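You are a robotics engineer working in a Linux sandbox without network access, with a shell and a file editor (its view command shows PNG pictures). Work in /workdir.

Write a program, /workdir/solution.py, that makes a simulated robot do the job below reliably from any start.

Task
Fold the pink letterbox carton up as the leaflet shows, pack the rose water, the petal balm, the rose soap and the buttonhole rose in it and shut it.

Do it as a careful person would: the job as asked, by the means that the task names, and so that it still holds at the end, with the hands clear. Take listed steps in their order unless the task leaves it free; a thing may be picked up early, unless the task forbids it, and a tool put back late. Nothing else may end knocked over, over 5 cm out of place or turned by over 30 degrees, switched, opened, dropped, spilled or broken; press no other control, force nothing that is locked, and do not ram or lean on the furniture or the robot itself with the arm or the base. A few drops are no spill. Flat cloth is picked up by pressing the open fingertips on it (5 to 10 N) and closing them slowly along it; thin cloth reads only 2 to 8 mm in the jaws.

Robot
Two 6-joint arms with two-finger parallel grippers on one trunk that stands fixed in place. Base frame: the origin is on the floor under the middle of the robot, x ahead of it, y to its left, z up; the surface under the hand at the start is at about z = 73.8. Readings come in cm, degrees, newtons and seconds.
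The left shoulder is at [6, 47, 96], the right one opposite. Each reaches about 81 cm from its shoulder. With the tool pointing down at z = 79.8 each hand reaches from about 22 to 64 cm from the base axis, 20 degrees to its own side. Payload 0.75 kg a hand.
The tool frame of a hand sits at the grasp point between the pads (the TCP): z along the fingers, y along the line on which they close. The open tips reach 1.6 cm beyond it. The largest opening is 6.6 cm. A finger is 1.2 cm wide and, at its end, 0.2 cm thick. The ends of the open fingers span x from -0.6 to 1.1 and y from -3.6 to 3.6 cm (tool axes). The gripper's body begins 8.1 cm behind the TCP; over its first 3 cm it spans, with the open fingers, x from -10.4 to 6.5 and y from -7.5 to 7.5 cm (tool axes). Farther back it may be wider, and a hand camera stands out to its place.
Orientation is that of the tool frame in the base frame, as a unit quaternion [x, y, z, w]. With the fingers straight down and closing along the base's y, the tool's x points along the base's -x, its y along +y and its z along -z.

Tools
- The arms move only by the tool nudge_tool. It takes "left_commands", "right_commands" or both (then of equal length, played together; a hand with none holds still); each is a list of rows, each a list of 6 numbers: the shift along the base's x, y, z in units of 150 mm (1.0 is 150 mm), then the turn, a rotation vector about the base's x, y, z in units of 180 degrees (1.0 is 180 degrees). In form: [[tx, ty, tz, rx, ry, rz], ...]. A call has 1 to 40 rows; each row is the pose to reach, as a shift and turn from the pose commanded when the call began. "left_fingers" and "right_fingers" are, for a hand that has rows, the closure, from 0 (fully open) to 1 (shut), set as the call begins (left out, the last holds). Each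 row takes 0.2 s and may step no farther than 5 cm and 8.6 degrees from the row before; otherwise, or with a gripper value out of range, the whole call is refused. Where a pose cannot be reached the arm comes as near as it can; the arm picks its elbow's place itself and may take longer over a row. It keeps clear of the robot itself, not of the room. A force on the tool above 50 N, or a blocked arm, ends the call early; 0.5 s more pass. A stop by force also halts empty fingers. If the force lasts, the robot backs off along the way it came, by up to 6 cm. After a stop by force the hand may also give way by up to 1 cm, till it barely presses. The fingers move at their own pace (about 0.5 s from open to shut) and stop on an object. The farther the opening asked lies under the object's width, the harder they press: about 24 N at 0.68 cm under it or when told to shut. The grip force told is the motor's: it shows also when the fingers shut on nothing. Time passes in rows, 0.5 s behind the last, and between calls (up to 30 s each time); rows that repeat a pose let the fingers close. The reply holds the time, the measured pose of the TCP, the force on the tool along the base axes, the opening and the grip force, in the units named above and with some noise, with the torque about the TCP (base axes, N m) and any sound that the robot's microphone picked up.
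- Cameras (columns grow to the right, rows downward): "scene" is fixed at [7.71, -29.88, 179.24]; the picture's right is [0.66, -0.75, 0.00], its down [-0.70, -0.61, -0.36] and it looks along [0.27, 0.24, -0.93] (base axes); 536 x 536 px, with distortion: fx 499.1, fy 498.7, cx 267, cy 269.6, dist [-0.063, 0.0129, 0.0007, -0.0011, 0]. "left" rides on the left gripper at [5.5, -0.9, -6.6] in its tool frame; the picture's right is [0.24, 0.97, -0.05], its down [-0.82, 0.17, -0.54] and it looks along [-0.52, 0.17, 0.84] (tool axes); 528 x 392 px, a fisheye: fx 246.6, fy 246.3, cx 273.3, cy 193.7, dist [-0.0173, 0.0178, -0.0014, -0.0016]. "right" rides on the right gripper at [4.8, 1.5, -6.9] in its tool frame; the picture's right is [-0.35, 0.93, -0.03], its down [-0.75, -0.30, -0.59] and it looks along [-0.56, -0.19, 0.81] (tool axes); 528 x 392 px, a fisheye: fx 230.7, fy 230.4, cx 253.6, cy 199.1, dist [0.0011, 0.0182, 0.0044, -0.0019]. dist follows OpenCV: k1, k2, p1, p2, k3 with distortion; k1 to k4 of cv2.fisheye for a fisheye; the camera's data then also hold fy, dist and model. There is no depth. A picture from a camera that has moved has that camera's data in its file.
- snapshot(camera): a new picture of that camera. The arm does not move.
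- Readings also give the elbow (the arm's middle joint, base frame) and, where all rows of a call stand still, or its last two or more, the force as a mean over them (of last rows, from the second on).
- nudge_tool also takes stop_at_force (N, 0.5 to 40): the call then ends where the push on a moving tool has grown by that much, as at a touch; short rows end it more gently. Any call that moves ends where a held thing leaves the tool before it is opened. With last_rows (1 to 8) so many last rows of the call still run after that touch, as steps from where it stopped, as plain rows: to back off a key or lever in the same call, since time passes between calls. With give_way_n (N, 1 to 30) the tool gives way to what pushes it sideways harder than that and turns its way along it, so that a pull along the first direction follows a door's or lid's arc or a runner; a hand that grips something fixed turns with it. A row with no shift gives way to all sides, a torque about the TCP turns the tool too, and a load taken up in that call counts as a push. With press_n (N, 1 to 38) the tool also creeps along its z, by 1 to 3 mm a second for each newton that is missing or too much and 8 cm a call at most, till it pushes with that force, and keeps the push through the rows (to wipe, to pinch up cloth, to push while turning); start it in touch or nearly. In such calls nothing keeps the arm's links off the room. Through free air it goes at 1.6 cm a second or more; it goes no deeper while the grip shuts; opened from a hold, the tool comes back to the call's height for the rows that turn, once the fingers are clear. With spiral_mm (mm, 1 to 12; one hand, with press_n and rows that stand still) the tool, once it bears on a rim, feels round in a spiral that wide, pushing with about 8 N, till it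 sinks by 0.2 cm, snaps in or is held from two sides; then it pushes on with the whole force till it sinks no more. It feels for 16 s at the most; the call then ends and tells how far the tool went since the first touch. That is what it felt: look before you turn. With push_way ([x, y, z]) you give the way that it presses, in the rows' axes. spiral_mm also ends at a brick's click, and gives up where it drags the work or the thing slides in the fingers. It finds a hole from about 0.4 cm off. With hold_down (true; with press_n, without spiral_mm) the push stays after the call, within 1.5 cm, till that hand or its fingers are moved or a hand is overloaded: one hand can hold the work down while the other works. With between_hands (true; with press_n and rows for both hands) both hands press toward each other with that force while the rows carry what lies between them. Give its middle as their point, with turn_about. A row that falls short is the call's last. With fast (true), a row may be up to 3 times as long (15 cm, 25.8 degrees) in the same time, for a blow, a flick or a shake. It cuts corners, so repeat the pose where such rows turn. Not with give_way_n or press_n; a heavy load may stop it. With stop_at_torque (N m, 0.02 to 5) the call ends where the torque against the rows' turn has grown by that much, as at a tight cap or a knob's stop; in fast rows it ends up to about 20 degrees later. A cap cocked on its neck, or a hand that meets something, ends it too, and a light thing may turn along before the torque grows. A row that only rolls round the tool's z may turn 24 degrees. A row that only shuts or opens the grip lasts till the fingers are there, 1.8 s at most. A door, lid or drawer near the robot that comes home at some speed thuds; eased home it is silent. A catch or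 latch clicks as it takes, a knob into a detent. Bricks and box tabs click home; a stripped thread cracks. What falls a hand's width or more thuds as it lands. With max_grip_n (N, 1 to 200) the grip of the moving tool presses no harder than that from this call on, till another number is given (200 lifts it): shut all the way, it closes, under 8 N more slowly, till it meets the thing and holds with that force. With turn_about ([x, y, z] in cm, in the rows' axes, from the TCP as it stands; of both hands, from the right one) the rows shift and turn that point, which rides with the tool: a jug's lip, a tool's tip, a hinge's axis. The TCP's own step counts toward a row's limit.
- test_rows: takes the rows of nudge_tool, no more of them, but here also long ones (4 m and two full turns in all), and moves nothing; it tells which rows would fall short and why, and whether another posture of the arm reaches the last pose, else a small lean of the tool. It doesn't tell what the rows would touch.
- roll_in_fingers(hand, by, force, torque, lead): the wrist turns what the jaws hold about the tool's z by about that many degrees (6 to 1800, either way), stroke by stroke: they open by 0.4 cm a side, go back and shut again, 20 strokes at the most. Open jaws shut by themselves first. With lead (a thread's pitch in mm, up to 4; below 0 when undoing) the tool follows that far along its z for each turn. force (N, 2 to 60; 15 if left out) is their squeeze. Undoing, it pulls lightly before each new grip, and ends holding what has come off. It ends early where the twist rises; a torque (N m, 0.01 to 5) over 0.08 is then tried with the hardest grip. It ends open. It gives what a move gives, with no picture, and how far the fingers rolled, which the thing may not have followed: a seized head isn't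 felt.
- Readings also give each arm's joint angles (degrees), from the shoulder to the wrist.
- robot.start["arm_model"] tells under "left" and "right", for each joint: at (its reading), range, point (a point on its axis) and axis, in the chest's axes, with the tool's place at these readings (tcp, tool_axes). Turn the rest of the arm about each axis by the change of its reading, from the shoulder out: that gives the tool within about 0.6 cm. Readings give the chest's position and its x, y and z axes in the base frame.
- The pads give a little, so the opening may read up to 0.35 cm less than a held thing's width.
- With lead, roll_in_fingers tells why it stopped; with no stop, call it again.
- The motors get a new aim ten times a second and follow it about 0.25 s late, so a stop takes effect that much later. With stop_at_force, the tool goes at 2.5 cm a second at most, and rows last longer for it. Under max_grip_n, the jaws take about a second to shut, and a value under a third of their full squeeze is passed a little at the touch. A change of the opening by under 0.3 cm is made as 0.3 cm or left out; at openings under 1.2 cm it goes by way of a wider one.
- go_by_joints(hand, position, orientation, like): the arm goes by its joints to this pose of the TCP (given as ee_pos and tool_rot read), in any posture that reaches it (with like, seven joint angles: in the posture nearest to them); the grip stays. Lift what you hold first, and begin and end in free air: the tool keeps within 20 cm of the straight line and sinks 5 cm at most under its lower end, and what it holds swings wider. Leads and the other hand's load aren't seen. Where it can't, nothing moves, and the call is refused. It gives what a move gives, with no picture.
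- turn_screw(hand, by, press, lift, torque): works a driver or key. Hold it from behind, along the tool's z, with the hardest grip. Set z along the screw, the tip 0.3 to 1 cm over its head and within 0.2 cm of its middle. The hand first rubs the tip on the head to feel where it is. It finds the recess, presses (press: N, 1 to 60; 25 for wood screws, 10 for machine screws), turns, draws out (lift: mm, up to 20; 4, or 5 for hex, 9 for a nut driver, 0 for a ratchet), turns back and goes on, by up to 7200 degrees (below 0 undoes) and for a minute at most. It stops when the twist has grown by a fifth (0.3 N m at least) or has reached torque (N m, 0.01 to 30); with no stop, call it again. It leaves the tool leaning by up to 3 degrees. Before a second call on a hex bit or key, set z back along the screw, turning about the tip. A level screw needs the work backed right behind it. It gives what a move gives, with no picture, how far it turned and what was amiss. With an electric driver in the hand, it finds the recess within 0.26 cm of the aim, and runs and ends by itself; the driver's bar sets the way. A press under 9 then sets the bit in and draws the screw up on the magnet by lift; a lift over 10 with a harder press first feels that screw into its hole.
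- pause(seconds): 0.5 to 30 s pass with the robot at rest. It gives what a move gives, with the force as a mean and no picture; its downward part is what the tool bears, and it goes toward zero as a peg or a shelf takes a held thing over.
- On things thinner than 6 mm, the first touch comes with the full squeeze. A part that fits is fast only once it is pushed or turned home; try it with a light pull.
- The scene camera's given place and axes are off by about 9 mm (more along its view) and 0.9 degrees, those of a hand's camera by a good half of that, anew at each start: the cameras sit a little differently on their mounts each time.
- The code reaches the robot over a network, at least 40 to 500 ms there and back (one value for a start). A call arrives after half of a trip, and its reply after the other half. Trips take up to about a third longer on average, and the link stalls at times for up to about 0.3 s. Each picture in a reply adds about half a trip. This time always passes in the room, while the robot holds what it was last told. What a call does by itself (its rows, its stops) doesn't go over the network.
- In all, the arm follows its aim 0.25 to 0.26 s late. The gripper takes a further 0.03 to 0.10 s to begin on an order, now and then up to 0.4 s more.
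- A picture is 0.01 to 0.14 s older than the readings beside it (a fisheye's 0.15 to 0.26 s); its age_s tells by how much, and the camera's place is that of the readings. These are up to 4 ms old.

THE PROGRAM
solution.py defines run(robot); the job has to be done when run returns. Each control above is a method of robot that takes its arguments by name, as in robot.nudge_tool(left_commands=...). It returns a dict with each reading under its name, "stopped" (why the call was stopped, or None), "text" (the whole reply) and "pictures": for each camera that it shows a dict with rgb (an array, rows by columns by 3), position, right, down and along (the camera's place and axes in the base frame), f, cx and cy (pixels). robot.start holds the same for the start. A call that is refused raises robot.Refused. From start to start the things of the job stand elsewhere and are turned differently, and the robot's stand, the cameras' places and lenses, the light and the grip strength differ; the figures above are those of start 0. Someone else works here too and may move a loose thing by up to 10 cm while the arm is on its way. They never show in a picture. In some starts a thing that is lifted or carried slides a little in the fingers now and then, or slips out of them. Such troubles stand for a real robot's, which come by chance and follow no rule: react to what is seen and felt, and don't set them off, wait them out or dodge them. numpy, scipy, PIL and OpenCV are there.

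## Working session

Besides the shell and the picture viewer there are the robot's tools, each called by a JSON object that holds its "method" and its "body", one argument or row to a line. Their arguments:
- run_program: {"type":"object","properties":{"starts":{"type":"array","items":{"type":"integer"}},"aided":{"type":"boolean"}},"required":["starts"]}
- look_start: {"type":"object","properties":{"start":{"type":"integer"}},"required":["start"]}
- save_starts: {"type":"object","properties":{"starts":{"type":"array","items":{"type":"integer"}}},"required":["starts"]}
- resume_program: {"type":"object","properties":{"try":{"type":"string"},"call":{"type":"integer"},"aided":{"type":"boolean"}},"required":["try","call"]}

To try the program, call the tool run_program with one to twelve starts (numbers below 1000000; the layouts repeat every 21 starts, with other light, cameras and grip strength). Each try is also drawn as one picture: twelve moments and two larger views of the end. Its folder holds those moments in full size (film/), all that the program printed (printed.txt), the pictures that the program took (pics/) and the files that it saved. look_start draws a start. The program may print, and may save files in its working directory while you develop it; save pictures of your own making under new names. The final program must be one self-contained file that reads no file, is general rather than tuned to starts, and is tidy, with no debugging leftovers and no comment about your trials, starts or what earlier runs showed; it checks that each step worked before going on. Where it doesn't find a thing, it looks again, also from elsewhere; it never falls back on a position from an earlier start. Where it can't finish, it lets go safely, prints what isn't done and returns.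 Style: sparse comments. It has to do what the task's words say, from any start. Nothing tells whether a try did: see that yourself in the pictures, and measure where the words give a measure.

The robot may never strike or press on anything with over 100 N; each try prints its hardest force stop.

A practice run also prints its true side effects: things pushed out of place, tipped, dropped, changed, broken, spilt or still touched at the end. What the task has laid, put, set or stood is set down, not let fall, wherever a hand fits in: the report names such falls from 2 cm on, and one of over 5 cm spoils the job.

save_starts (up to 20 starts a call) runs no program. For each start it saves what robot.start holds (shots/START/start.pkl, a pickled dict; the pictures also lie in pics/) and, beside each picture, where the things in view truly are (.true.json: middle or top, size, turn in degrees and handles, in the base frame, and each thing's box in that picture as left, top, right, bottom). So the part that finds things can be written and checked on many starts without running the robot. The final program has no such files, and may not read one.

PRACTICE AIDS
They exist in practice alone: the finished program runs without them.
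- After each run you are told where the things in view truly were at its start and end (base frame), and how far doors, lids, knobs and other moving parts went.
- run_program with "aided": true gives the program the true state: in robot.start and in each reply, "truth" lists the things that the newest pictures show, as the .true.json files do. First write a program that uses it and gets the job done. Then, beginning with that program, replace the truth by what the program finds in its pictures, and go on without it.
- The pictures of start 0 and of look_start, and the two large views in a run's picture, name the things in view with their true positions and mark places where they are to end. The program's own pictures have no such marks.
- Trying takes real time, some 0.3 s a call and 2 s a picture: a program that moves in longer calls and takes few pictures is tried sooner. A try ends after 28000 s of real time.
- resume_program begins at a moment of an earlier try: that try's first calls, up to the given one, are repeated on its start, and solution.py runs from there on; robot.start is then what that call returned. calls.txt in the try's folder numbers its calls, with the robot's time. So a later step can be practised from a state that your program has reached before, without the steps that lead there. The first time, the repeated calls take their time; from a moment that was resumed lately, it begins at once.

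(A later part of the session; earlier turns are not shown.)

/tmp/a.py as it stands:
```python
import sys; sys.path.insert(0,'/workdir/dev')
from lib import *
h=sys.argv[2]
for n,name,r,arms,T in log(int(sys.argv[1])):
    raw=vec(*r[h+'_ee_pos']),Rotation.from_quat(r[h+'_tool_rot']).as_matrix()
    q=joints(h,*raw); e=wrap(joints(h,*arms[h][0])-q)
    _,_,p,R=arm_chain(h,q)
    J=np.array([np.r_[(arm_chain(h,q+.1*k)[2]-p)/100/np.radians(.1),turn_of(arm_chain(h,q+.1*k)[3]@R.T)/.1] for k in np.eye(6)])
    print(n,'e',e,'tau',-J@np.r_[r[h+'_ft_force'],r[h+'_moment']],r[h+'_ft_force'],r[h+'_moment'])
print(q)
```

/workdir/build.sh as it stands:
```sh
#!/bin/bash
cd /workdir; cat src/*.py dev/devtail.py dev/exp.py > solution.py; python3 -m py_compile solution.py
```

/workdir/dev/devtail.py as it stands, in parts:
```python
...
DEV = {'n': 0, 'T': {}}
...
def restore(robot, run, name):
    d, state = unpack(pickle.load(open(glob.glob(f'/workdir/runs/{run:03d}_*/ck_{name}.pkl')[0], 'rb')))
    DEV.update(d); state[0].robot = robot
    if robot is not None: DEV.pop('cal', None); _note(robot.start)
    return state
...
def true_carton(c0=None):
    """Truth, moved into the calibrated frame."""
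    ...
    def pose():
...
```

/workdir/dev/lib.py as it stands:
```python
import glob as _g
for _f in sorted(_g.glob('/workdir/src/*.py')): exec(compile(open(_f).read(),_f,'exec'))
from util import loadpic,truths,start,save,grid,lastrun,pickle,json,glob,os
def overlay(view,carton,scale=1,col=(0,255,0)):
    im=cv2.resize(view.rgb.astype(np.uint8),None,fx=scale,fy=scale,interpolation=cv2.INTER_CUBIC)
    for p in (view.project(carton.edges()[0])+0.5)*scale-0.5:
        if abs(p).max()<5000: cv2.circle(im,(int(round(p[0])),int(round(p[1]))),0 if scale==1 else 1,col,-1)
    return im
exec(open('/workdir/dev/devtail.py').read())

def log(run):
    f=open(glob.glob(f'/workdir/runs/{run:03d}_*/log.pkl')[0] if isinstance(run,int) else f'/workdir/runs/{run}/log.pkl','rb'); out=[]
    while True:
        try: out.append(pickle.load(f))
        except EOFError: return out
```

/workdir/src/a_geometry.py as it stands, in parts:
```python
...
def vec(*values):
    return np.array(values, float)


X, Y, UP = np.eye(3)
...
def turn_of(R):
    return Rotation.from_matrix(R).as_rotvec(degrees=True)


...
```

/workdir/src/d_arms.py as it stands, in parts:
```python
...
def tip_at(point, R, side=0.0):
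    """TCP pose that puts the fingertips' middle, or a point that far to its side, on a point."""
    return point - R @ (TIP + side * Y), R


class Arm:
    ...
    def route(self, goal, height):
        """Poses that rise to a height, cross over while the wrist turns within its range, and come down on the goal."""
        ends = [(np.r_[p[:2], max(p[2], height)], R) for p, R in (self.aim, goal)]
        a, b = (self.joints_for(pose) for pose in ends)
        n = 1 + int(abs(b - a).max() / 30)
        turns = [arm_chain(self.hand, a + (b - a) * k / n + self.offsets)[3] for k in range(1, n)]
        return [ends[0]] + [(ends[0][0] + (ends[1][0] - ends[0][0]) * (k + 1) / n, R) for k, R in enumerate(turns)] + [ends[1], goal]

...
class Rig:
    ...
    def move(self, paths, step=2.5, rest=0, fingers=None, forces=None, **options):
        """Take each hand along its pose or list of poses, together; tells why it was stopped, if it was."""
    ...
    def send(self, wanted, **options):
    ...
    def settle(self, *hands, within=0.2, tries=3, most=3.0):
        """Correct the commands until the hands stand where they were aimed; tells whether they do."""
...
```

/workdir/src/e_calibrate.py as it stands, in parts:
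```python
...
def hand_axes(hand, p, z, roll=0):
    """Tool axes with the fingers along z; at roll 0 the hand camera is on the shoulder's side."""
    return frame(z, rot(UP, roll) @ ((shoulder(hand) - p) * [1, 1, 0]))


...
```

```bash
cd /workdir; python3 /tmp/a.py 28 left | sed 's/\] \[.*/]/'
```

```text
46 e [-0.1   2.84  0.85  0.71 -3.38 -0.73] tau [-0.01  1.48  1.22 -0.05  0.11 -0.04]
47 e [ 0.12  2.64  0.69  0.58 -3.06 -0.42] tau [ 0.4   0.75 -0.07  0.2  -0.18  0.02]
48 e [-0.34  2.66  0.66  0.61 -3.14 -0.76] tau [ 0.04  0.64 -0.45  0.03 -0.48  0.  ]
49 e [ 0.11  2.38  0.33  0.62 -2.88 -0.33] tau [ 0.07 -0.83 -3.07  0.03 -1.39  0.06]
50 e [ 0.05  0.54  0.99  0.65 -3.39 -0.59] tau [ 0.15 -0.27  2.59  0.1   1.43  0.01]
51 e [ 0.02  0.34  0.21  0.8  -2.63 -0.86] tau [ 0.22 -2.29 -1.59  0.13  0.01  0.06]
52 e [-0.02  1.81  0.47  0.62 -3.3  -0.61] tau [ 0.42 -0.06 -0.92  0.13 -0.74  0.01]
53 e [ 0.03  2.61  0.39  0.57 -3.07 -0.54] tau [ 0.41  1.22  0.19  0.09 -0.42 -0.03]
54 e [-0.04  4.91  0.13  0.47 -4.98 -0.55] tau [-0.11 11.09 -1.15 -0.04 -4.23 -0.02]
55 e [-0.14  6.78 -0.18  0.6  -6.37 -0.58] tau [ 0.12  1.69  1.57  0.03  0.31 -0.05]
56 e [ 1.51  6.75 -0.22  0.32 -6.04  1.18] tau [-0.36  2.27  0.97 -0.11 -0.1   0.  ]
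57 e [ 2.54  6.78 -0.37  1.17 -5.34  0.77] tau [0.24 2.99 1.96 0.11 0.15 0.  ]
58 e [-0.52  6.78 -0.34  0.87 -5.28 -1.92] tau [-0.06  3.46  1.51 -0.08 -0.15 -0.07]
59 e [-1.52  6.84 -0.39 -0.63 -5.28 -1.58] tau [-0.18  3.54  1.73 -0.08  0.01 -0.05]
60 e [ 0.08  6.89 -0.5  -0.68 -5.05  0.06] tau [-0.24  3.22  1.01 -0.11 -0.41 -0.03]
61 e [ 0.03  7.71 -2.55 -0.36 -4.16 -0.3 ] tau [-0.45  3.09  1.76 -0.18 -0.08 -0.03]
62 e [ 0.29  6.85 -0.39 -1.28 -5.2   0.55] tau [ 0.14  3.6   1.79 -0.03  0.03 -0.08]
63 e [ 0.2   6.24  1.26 -1.15 -5.48  0.37] tau [-0.52  2.97  0.91 -0.19 -0.31 -0.03]
64 e [ 0.11  7.15 -1.   -0.69 -4.22 -0.29] tau [-0.46  3.56  1.82 -0.17 -0.01 -0.04]
65 e [ 4.35  7.1  -1.    0.52 -4.23  2.71] tau [-0.2   3.3   1.42 -0.06 -0.08 -0.02]
66 e [ 6.33  7.36 -1.62  2.63 -3.39  2.8 ] tau [ 0.27  1.7   0.74  0.12 -0.11  0.03]
67 e [ 7.38  7.36 -1.77  3.35 -2.99  3.48] tau [-0.22  2.74  1.22 -0.08 -0.07 -0.02]
68 e [ 8.22  7.51 -2.2   4.09 -2.18  3.32] tau [-0.59  2.45  0.78 -0.21 -0.17 -0.04]
69 e [ 0.6  -0.56 -0.73  0.15  0.53  0.25] tau [ 0.44 -1.71 -2.    0.15 -0.5   0.04]
[-19.82  26.81 116.28  -3.66  38.08  14.88]
```

```bash
cd /workdir; head -9 runs/028_start14/printed.txt | cut -c1-200; grep -n "lags" runs/007_start14/solution.py; sed -n 44,48p runs/028_start14/calls.txt | cut -c1-300
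```

```text
[0. 1. 0.] [0.3  0.75 1.9 ] [-0.52 -0.32 -0.23] [-1.61 -1.19  2.4 ] [-0.04 -0.16  0.03] [[-1.09, 0.17, 2.42]]
[-0. -1.  0.] [ 0.25 -0.98  1.9 ] [-0.55 -0.21 -0.09] [-2.39 -0.03  2.9 ] [-0.03  0.01  0.  ] [[-1.15, 1.19, 2.76]]
[1. 0. 0.] [ 0.99 -0.26  1.65] [-0.55  0.15 -0.09] [-8.27 -0.22  0.9 ] [-0.01 -0.26  0.07] [[-6.36, 3.62, 1.23]]
[-1. -0.  0.] [-1.24 -0.24  0.66] [-0.6   1.81 -0.27] [ 8.32 -0.58 -4.4 ] [0.03 0.25 0.  ] [[6.09, -4.4, -3.57]]
[0. 0. 1.] [-0.64 -0.25  1.3 ] [-0.67  2.03 -0.38] [-1.53 -0.78 -6.5 ] [-0.03 -0.27  0.07] [[-0.93, -0.09, -5.74]]
[0. 0. 0.] [-0.21 -0.19  1.3 ] [-0.58  0.98 -0.25] [-2.25 -1.14  1.7 ] [0.01 0.27 0.  ] [[-2.42, 0.83, 0.57]]
[0.  0.  1.5] [ 0.19 -0.2   3.26] [-0.51  0.04 -0.23] [-0.78 -1.    4.5 ] [ 0.01  0.25 -0.04] [[-1.02, 0.15, 3.25]]
[0. 0. 0.] [ 0.24 -0.18  3.14] [-0.58 -0.11 -0.34] [-17.81   0.75  42.4 ] [-0.01  0.7  -0.05] [[-14.72, 10.42, 39.72]]
  !! 55 {'stopped in row 2 (left hand)': 'the force on the tool passed its limit at 74 N (the readings are from after the stop); the commanded pose is now the measured one'}
524:        lags = []
527:            lags.append(arm.raw[0] - arm_chain(hand, arm.joints_for(pose))[2])
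543:        arm.sent = arm.sent[0] + np.mean(lags, 0), arm.sent[1]
44 77.1 s nudge_tool
45 77.1 s snapshot
46 81.0 s nudge_tool
47 82.2 s nudge_tool
48 83.4 s nudge_tool
```

```bash
cd /workdir; cat > dev/exp.py <<'E'
def run(robot):
    rig,c=restore(robot,7,'cal'); true_carton(c)
    L='left'; A=rig.arms[L]
    p=vec(52,22,c.origin[2]); R=hand_axes(L,p,-UP); rad=-R[:,0]; tan=np.cross(UP,rad)
    rig.move({L:A.route(tip_at(p+2*UP,R),90)},fingers={L:1})
    print(A.pose[0]-A.aim[0])
    rig.move({L:tip_at(p+0.5*UP,R)},step=0.5); rig.settle(L); print(A.bias)
    def raw(d):
        rig.send({L:[(base[0]+d,base[1])]*3}); r=DEV['last']
        B=np.array([rad,tan,UP]); k=[k for k in r if 'left' in k and 'mean' in k]
        print(B@d,B@(A.raw[0]-p0),B@turn_of(A.raw[1]@base[1].T),(B@vec(*r[k[0]])).round(1) if k else '',B@vec(*r['left_moment']))
    base=A.sent; p0=A.raw[0]
    for d in (0*UP,-.5*UP,-UP,-1.5*UP,-2*UP): raw(d)
    for d in (.5*tan,tan,1.5*tan,0*tan,-tan,0*tan,.5*rad,0*rad,-.5*rad,-rad,0*rad,2*tan,3*tan,4*tan,5*tan,6*tan): raw(d-2*UP)
    raw(6*tan+3*UP)
E
./build.sh
```

```text
(no output)
```

{"method": "resume_program", "body": {
  "try": "007_start14",
  "call": 45,
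  "aided": true
}}

```text
start 14: the program ran to its end; ended at 110 s after 25 calls; force stops 0; side effects: none; picture: runs/029_start14/film.png
truly, at the start (base frame, cm): pink letterbox carton middle [42.5, 0.4, 74.3], turned -178.0 degrees; rose water middle [43.6, 39.8, 75.5], turned 146.0 degrees; pink letterbox carton inside top [42.5, 0.3, 74.5], turned -178.0 degrees; petal balm middle [62.7, 25.8, 75.4], turned -16.0 degrees; rose soap middle [39.6, -45.1, 75.3], turned 66.0 degrees; buttonhole rose middle [39.2, -37.1, 76.2], turned 78.0 degrees; pink letterbox carton right front ear middle [29.3, 10.7, 74.3], turned to -0.0 degrees (shut 90.0, open 0.0); pink letterbox carton front wall middle [42.1, 11.2, 74.3], turned to -0.0 degrees (shut 90.0, open 0.0); pink letterbox carton wall top middle [42.0, 14.2, 74.3], turned to -0.0 degrees (shut 90.0, open 0.0); pink letterbox carton right side middle [29.7, 0.0, 74.3], turned to 0.0 degrees (shut 90.0, open 0.0); pink letterbox carton inner wall middle [41.9, 17.2, 74.3], turned to -0.0 degrees (shut 90.0, open 0.0); pink letterbox carton right back ear middle [30.1, -10.8, 74.3], turned to 0.0 degrees (shut 90.0, open 0.0); pink letterbox carton right lid wing middle [31.5, -21.4, 74.3], turned to 0.0 degrees (shut 90.0, open 0.0); pink letterbox carton back wall middle [42.9, -10.4, 74.3], turned to -0.0 degrees (shut 90.0, open 0.0); pink letterbox carton lid middle [43.2, -20.7, 74.3], turned to 0.0 degrees (shut 90.0, open 0.0); pink letterbox carton left front ear middle [54.9, 11.6, 74.3], turned to -0.0 degrees (shut 90.0, open 0.0)
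truly, at the end (base frame, cm): pink letterbox carton middle [42.5, 0.4, 74.3], turned -178.0 degrees; rose water middle [43.6, 39.8, 75.5], turned 146.0 degrees; pink letterbox carton inside top [42.5, 0.3, 74.5], turned -178.0 degrees; petal balm middle [62.7, 25.8, 75.4], turned -16.0 degrees; rose soap middle [39.6, -45.1, 75.3], turned 66.0 degrees; buttonhole rose middle [39.2, -37.1, 76.2], turned 78.0 degrees; pink letterbox carton left front ear middle [54.9, 11.6, 74.3], turned to -0.0 degrees (shut 90.0, open 0.0); pink letterbox carton inner wall middle [41.9, 17.2, 74.3], turned to -0.0 degrees (shut 90.0, open 0.0); pink letterbox carton wall top middle [42.0, 14.2, 74.3], turned to -0.0 degrees (shut 90.0, open 0.0); pink letterbox carton front wall middle [42.1, 11.2, 74.3], turned to -0.0 degrees (shut 90.0, open 0.0); pink letterbox carton left side middle [55.3, 0.9, 74.3], turned to 0.0 degrees (shut 90.0, open 0.0); pink letterbox carton right front ear middle [29.3, 10.7, 74.3], turned to -0.0 degrees (shut 90.0, open 0.0); pink letterbox carton right side middle [29.7, 0.0, 74.3], turned to 0.0 degrees (shut 90.0, open 0.0); pink letterbox carton left back ear middle [55.6, -9.9, 74.3], turned to 0.0 degrees (shut 90.0, open 0.0); pink letterbox carton lid flap middle [43.6, -30.5, 74.3], turned to 0.0 degrees (shut 90.0, open 0.0); pink letterbox carton back wall middle [42.9, -10.4, 74.3], turned to -0.0 degrees (shut 90.0, open 0.0)
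truly, parts that move: pink letterbox carton right front ear turns from 90 (shut) to 0 (open) degrees: -0 at the start, -0 to -0 on the way, -0 at the end; pink letterbox carton front wall turns from 90 (shut) to 0 (open) degrees: -0 at the start, -0 to -0 on the way, -0 at the end; pink letterbox carton wall top turns from 90 (shut) to 0 (open) degrees: -0 at the start, -0 to -0 on the way, -0 at the end; pink letterbox carton right side turns from 90 (shut) to 0 (open) degrees: 0 at the start, 0 to 0 on the way, 0 at the end; pink letterbox carton inner wall turns from 90 (shut) to 0 (open) degrees: -0 at the start, -0 to -0 on the way, -0 at the end; pink letterbox carton right back ear turns from 90 (shut) to 0 (open) degrees: 0 at the start, 0 to 0 on the way, 0 at the end; pink letterbox carton right lid wing turns from 90 (shut) to 0 (open) degrees: 0 at the start, 0 to 0 on the way, 0 at the end; pink letterbox carton back wall turns from 90 (shut) to 0 (open) degrees: -0 at the start, -0 to -0 on the way, -0 at the end
[-0.4   0.05  0.38]
[ 0.1   0.15  0.47  0.2  -1.93 -0.52]
[0. 0. 0.] [ 0.03  0.06 -0.07] [-0.45  0.11 -0.31] [2.1 0.1 3. ] [-0.02  0.23  0.  ]
[ 0.   0.  -0.5] [ 0.03  0.05 -0.62] [-0.48  0.22 -0.32] [ 1.3 -0.2  3. ] [-0.04  0.25  0.  ]
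[ 0.  0. -1.] [ 0.02  0.07 -0.82] [-0.45  0.11 -0.31] [-1.9 -0.1  7.7] [-0.04  0.28 -0.02]
[ 0.   0.  -1.5] [ 0.04  0.08 -0.83] [-0.45  0.11 -0.31] [-4.6  0.4 13.4] [-0.05  0.46  0.  ]
[ 0.  0. -2.] [ 0.05  0.08 -0.85] [-0.45  0.11 -0.31] [-11.8   0.5  21. ] [-0.03  0.55 -0.01]
[ 0.   0.5 -2. ] [ 0.05  0.1  -0.85] [-0.59  0.19 -0.32] [-10.   -2.3  21.1] [ 0.05  0.55 -0.01]
[ 0.  1. -2.] [ 0.05  0.11 -0.85] [-0.91  0.09 -0.68] [-13.5  -4.8  21.3] [-0.02  0.51  0.  ]
[ 0.   1.5 -2. ] [ 0.09  0.13 -0.85] [-1.13  0.02 -0.93] [-12.1  -6.5  22.1] [-0.02  0.54 -0.07]
[ 0.  0. -2.] [ 0.1   0.1  -0.85] [-0.55  0.08 -0.56] [-9.6  0.3 24.2] [-0.02  0.6  -0.1 ]
[-0. -1. -2.] [ 0.07  0.06 -0.85] [-0.08  0.1  -0.31] [-8.   4.4 24.6] [-0.01  0.69 -0.13]
[ 0.  0. -2.] [ 0.07  0.08 -0.86] [-0.31  0.04 -0.2 ] [-9.2  0.5 23.4] [ 0.09  0.64 -0.07]
[ 0.5  0.  -2. ] [ 0.21  0.07 -0.88] [-0.29  0.4  -0.32] [-28.3   0.4  24.5] [0.07 0.02 0.02]
[ 0.  0. -2.] [ 0.21  0.08 -0.87] [-0.31  0.04 -0.2 ] [-4.7  0.2 24.8] [ 0.08  0.8  -0.06]
[-0.5 -0.  -2. ] [ 0.13  0.12 -0.81] [-0.22 -1.13 -0.06] [ 5.6  0.6 19.6] [ 0.11  0.55 -0.05]
[-1. -0. -2.] [ 0.1   0.13 -0.78] [-0.2  -2.07 -0.03] [12.6  0.1 16. ] [ 0.07  0.37 -0.05]
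[ 0.  0. -2.] [ 0.15  0.1  -0.82] [-0.37 -0.58 -0.18] [-17.    0.1  19.2] [ 0.04  0.08 -0.04]
[ 0.  2. -2.] [ 0.23  0.23 -0.85] [-1.42 -0.65 -0.81] [-17.   -8.4  19.3] [0.02 0.05 0.04]
[ 0.  3. -2.] [ 0.37  0.79 -0.83] [-1.61 -0.83 -0.92] [-12.5 -10.8  18.9] [-0.11  0.26  0.04]
[ 0.  4. -2.] [ 0.47  1.79 -0.84] [-1.58 -0.94 -0.91] [-11.6 -11.5  17.6] [-0.03  0.11  0.03]
[-0.  5. -2.] [ 0.55  2.86 -0.82] [-1.55 -1.05 -1.02] [-11.3 -11.4  17.3] [-0.04 -0.01  0.08]
[ 0.  6. -2.] [ 0.6   3.81 -0.86] [-1.55 -1.05 -1.02] [-10.7 -11.6  17.4] [-0.05  0.04  0.07]
[0. 6. 3.] [-1.    5.93  0.06] [-0.92  3.08 -0.17] [ 1.7 -0.  -4.9] [ 0.01 -0.27  0.01]
```

```bash
cd /workdir; python3 /tmp/a.py 29 left | sed 's/\] \[.*/]/' | tail -22
```

```text
50 e [ 0.12  1.15  1.31  0.46 -2.72 -0.28] tau [-0.11  1.66  1.1   0.05  0.08  0.02]
51 e [ 0.12  1.6   1.07  0.42 -2.81 -0.26] tau [ 0.08  2.99  0.73  0.08 -0.74 -0.  ]
52 e [ 0.11  2.15  1.05  0.4  -3.34 -0.24] tau [ 0.26  6.11  1.8   0.22 -1.2   0.03]
53 e [ 0.1   2.7   0.99  0.38 -3.83 -0.2 ] tau [-0.1   8.16  0.82  0.07 -2.81  0.02]
54 e [ 0.58  2.66  1.08  0.52 -3.93  0.21] tau [ 1.02  8.61  1.68  0.39 -2.33  0.02]
55 e [ 0.99  2.72  0.94  0.91 -3.77  0.05] tau [ 1.91  8.03  0.37  0.72 -3.13  0.03]
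56 e [ 1.43  2.71  0.94  1.17 -3.71  0.11] tau [ 3.61  8.72  0.85  1.22 -3.06 -0.03]
57 e [ 0.04  2.62  1.14  0.51 -3.89 -0.58] tau [ 0.16  9.98  2.18  0.13 -2.48 -0.06]
58 e [-0.84  2.68  1.06 -0.02 -3.89 -0.94] tau [-2.09 10.63  2.71 -0.63 -2.33 -0.09]
59 e [ 0.15  2.71  0.96  0.21 -3.71  0.04] tau [-0.1  10.43  2.53 -0.02 -2.38 -0.04]
60 e [ 0.17  3.08  0.1   0.19 -3.59 -0.06] tau [-0.09  7.4  -3.61 -0.1  -5.76  0.02]
61 e [ 0.16  2.44  1.49  0.2  -3.97  0.07] tau [ 0.11 11.52  4.25  0.11 -1.55 -0.02]
62 e [ 0.15  2.51  1.5   0.16 -2.89  0.17] tau [-0.02 10.74  6.68  0.08  0.85 -0.03]
63 e [ 0.15  2.33  1.97  0.16 -2.23  0.14] tau [-0.75 10.66  8.69 -0.08  2.56 -0.03]
64 e [ 0.1   2.99  0.46  0.34 -2.89 -0.1 ] tau [ 0.08  7.59 -0.75  0.   -3.51 -0.04]
65 e [ 1.76  2.91  0.5   1.56 -2.8   0.3 ] tau [ 4.88  6.6  -0.84  1.6  -3.28  0.04]
66 e [ 2.16  2.85  0.64  1.8  -2.72  0.48] tau [ 5.58  6.66  0.34  1.96 -2.54  0.06]
67 e [ 2.18  2.78  0.75  1.78 -2.68  0.51] tau [ 5.84  7.4   0.96  1.99 -2.24  0.04]
68 e [ 2.12  2.77  0.79  1.78 -2.64  0.35] tau [ 5.81  6.9   0.79  2.03 -2.13  0.08]
69 e [ 2.18  2.7   0.84  1.79 -2.64  0.41] tau [ 6.08  7.06  1.04  2.12 -2.04  0.08]
70 e [ 0.13 -1.85  1.11  0.51 -2.45 -0.14] tau [-0.28 -2.41 -0.94 -0.12  0.4  -0.01]
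[-21.29  49.2   69.32  -3.95  63.56   6.44]
```

```bash
cd /workdir && wc -l src/*.py dev/*.py
```

```text
  163 src/a_geometry.py
   92 src/b_carton.py
   68 src/c_blank.py
  158 src/d_arms.py
   82 src/e_calibrate.py
   27 dev/base0.py
   75 dev/base1.py
   76 dev/devtail.py
   15 dev/exp.py
   37 dev/exp_side.py
   53 dev/fit1.py
   25 dev/kincal.py
   15 dev/lib.py
   50 dev/model1.py
   34 dev/util.py
  970 total
```

```bash
cd /workdir && cat src/a_geometry.py src/b_carton.py
```

```text
"""Folds the letterbox carton, packs the four gifts in it and shuts it."""
import re

import cv2
import numpy as np
from scipy.optimize import least_squares
from scipy.spatial.transform import Rotation

HANDS = ('left', 'right')
SIDE = {'left': 1, 'right': -1}
REACH = 59.2


class Failed(Exception):
    pass


# ---------------------------------------------------------------- geometry

def vec(*values):
    return np.array(values, float)


X, Y, UP = np.eye(3)


def unit(v):
    v = np.asarray(v, float)
    return v / np.linalg.norm(v)


def sin(deg):
    return np.sin(np.radians(deg))


def cos(deg):
    return np.cos(np.radians(deg))


def wrap(deg):
    return (deg + 180) % 360 - 180


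def heading(v):
    return np.degrees(np.arctan2(v[1], v[0]))


def rot(axis, deg):
    x, y, z = axis
    K = np.array([[0, -z, y], [z, 0, -x], [-y, x, 0]]) / np.sqrt(x * x + y * y + z * z)
    return np.eye(3) + sin(deg) * K + (1 - cos(deg)) * K @ K


def turn(rotvec):
    return Rotation.from_rotvec(rotvec, degrees=True).as_matrix()


def turn_of(R):
    return Rotation.from_matrix(R).as_rotvec(degrees=True)


def frame(z, x):
    z = unit(z)
    x = unit(x - z * (x @ z))
    return np.column_stack([x, np.cross(z, x), z])


def lean(way, deg):
    """Direction that points down, tipped by deg toward a level way."""
    return unit([way[0], way[1], 0]) * sin(deg) - UP * cos(deg)


def between(a, b, t):
    return a[0] + (b[0] - a[0]) * t, turn(turn_of(b[1] @ a[1].T) * t) @ a[1]


DOWN = frame(-UP, -X)


def shoulder(hand):
    return vec(6, 47 * SIDE[hand], 96)


def stretch(hand, p, R):
    return np.linalg.norm(p - 19.97 * R[:, 2] - shoulder(hand))


def joints(hand, p, R):
    w = p - 19.97 * R[:, 2] - shoulder(hand)
    a, b, d = 30.585, 30.0, np.clip(np.linalg.norm(w), 1, 60.58)
    crank = np.arctan2(5.955, 30)
    waist = heading(w)
    lift = np.degrees(np.arctan2(np.hypot(w[0], w[1]), w[2]) - np.arccos((a * a + d * d - b * b) / (2 * a * d)) - crank)
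    bend = np.degrees(np.pi - np.arccos((a * a + b * b - d * d) / (2 * a * b)) + crank)
    M = (rot(UP, waist) @ rot(Y, lift + bend)).T @ R
    return vec(waist, lift, bend, heading(M[:, 2]), np.degrees(np.arccos(np.clip(M[2, 2], -1, 1))), heading([-M[2, 0], M[2, 1]]))


def arm_chain(hand, q):
    """Elbow, wrist, TCP and tool axes at the joint angles q."""
    upper = rot(UP, q[0]) @ rot(Y, q[1])
    fore = upper @ rot(Y, q[2])
    R = fore @ rot(UP, q[3]) @ rot(Y, q[4]) @ rot(UP, q[5])
    elbow = shoulder(hand) + upper @ vec(5.955, 0, 30)
    wrist = elbow + 30 * fore[:, 2]
    return elbow, wrist, wrist + 19.97 * R[:, 2], R


# ---------------------------------------------------------------- cameras

class View:
    """A picture together with its camera."""

    def __init__(self, picture):
        self.rgb = np.asarray(picture['rgb'], np.float32)
        self.p = vec(*picture['position'])
        self.R = Rotation.from_matrix(np.column_stack([picture[k] for k in ('right', 'down', 'along')])).as_matrix()
        self.f = vec(picture['f'], picture.get('fy', picture['f']))
        self.c = vec(picture['cx'], picture['cy'])
        self.fisheye = picture.get('model') == 'fisheye'
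        self.dist = np.r_[picture.get('dist', []), np.zeros(5)]

    def moved(self, shift, rotvec, about):
        other = View.__new__(View)
        other.__dict__.update(self.__dict__)
        R = turn(rotvec)
        other.p, other.R = R @ (self.p - about) + about + shift, R @ self.R
        return other

    def _lens(self, c):
        d = self.dist
        if self.fisheye:
            r = np.hypot(c[..., 0], c[..., 1]) + 1e-9
            t = np.minimum(np.arctan2(r, c[..., 2]), 1.6)
            return c[..., :2] * (t * (1 + t ** 2 * (d[0] + t ** 2 * (d[1] + t ** 2 * (d[2] + t ** 2 * d[3])))) / r)[..., None]
        depth = np.maximum(c[..., 2], 1e-3)
        a, b = c[..., 0] / depth, c[..., 1] / depth
        r2 = np.minimum(a * a + b * b, 2.0)
        k = 1 + r2 * (d[0] + r2 * (d[1] + r2 * d[4]))
        return np.stack([a * k + 2 * d[2] * a * b + d[3] * (r2 + 2 * a * a), b * k + d[2] * (r2 + 2 * b * b) + 2 * d[3] * a * b], -1)

    def project(self, points):
        return self._lens((points - self.p) @ self.R) * self.f + self.c

    def rays(self, pixels):
        goal = (np.asarray(pixels, float) - self.c) / self.f
        m = goal.copy()
        for _ in range(8):
            r = np.linalg.norm(m, axis=-1, keepdims=True) + 1e-9
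            c = np.concatenate([m * np.sin(r) / r, np.cos(r)] if self.fisheye else [m, np.ones_like(r)], -1)
            m = m + goal - self._lens(c)
        return (c / np.linalg.norm(c, axis=-1, keepdims=True)) @ self.R.T

    def on_level(self, pixels, z):
        d = self.rays(pixels)
        return self.p + d * ((z - self.p[2]) / np.minimum(d[..., 2:], -1e-3))


def sample(image, pixels, outside=0, nearest=False):
    uv = np.asarray(pixels, np.float32)
    return cv2.remap(image, uv[..., 0], uv[..., 1], cv2.INTER_NEAREST if nearest else cv2.INTER_LINEAR, borderValue=outside)


# ---------------------------------------------------------------- the carton
# Carton frame: origin under the middle of its bottom, +Y toward the lid, Z up. '+' and '-' name the two X sides.

HALF = 0.14


def blank_panels():
    """name: (parent, point on its crease, crease axis, outline), as the blank lies flat."""
    def both(half):
        return half + [(-x, y) for x, y in half[::-1]]

    panels = {
        'bottom': (None, (0, 0), (1, 0), both([(10.15, -8.15), (10.15, 8.15)])),
        'front': ('bottom', (0, -8.15), (-1, 0), both([(10.2, -13.5), (10.2, -8.15)])),
        'top': ('front', (0, -13.5), (-1, 0), both([(9.9, -14.2), (9.9, -13.5)])),
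        'inner': ('top', (0, -14.2), (-1, 0),
                  both([(3.9, -19.3), (4.1, -19.6), (7.1, -19.6), (7.3, -19.3), (9.55, -19.3), (9.9, -14.2)])),
        'back': ('bottom', (0, 8.15), (1, 0), both([(10.2, 8.15), (10.2, 13.45)])),
        'lid': ('back', (0, 13.45), (1, 0), both([(9.7, 13.45), (9.7, 28.7)])),
        'flap': ('lid', (0, 28.7), (1, 0), both([(9.2, 28.7), (8.0, 33.2)]))}
    paired = {
        'side': ('bottom', (10.15, 0), (0, -1), [(10.15, -7.8), (15.45, -7.8), (15.45, 7.8), (10.15, 7.8)]),
        'front ear': ('side', (0, -7.8), (-1, 0), [(10.5, -7.8), (10.5, -13.8), (14.25, -13.8), (15.15, -11.85), (15.15, -7.8)]),
        'back ear': ('side', (0, 7.8), (1, 0), [(15.3, 7.8), (15.3, 11.85), (14.3, 13.8), (10.5, 13.8), (10.5, 7.8)]),
        'wing': ('lid', (9.7, 0), (0, -1), [(9.7, 13.95), (11.0, 14.6), (12.6, 16.2), (14.2, 18.9), (14.2, 26.3), (9.7, 28.0)])}
    for s, sign in ((1, '+'), (-1, '-')):
        for name, (parent, at, axis, outline) in paired.items():
            panels[name + sign] = (parent + sign * (parent == 'side'), (s * at[0], at[1]), (axis[0], s * axis[1]),
                                   [(s * x, y) for x, y in outline][::s])
    return panels


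PANELS = blank_panels()
NAMES = list(PANELS)
OUTLINES = [np.array(panel[3], np.float32) for panel in PANELS.values()]


def edge_samples(step=0.5):
    """Points along the outlines and slots: panel number, place, outward normal, whether on a crease."""
    slots = [(0, np.array([(c - 1.8, -7.8), (c - 1.8, -7.35), (c + 1.8, -7.35), (c + 1.8, -7.8)])) for c in (5.6, -5.6)]
    rows = []
    for k, (panel, loop) in enumerate(list(enumerate(OUTLINES)) + slots):
        for a, b in zip(loop, np.roll(loop, -1, 0)):
            n = max(1, int(np.linalg.norm(b - a) / step))
            out = unit([b[1] - a[1], a[0] - b[0]])
            for t in (np.arange(n) + 0.5) / n:
                p = a + (b - a) * t
                beyond = tuple(map(float, p + 0.03 * out))
                crease = k < len(OUTLINES) and any(cv2.pointPolygonTest(o, beyond, False) > 0 for o in OUTLINES)
                rows.append([panel, *p, 0, *out, 0, crease])
    rows = np.array(rows)
    return rows[:, 0].astype(int), rows[:, 1:4], rows[:, 4:7], rows[:, 7] > 0


EDGE_PANEL, EDGE_AT, EDGE_OUT, EDGE_CREASE = edge_samples()


class Carton:
    """Where the carton stands and how far each crease is folded."""

    def __init__(self, origin, yaw, angles=None):
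        self.origin, self.yaw, self.R = vec(*origin), yaw, rot(UP, yaw)
        self.angles = {name: 0.0 for name in NAMES[1:]} | (angles or {})
        self.poses = {'bottom': (self.origin + HALF * UP, self.R)}
        for name in NAMES[1:]:
            parent, at, axis, _ = PANELS[name]
            (t, R), fold, o = self.poses[parent], rot((*axis, 0), self.angles[name]), vec(*at, 0)
            self.poses[name] = (t + R @ (o - fold @ o), R @ fold)

    def folded(self, angles):
        return Carton(self.origin, self.yaw, self.angles | angles)

    def at(self, x, y, z):
        return self.origin + self.R @ vec(x, y, z)

    def way(self, x, y, z=0):
        return self.R @ vec(x, y, z)

    def local(self, points):
        return (points - self.origin) @ self.R

    def on(self, name, x, y, z=0):
        t, R = self.poses[name]
        return t + R @ vec(x, y, z)

    def edges(self):
        """Edge samples in the base frame: place, outward normal and the panel's normal."""
        t = np.array([self.poses[n][0] for n in NAMES])[EDGE_PANEL]
        R = np.array([self.poses[n][1] for n in NAMES])[EDGE_PANEL]
        return t + np.einsum('nij,nj->ni', R, EDGE_AT), np.einsum('nij,nj->ni', R, EDGE_OUT), R[:, :, 2]
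```

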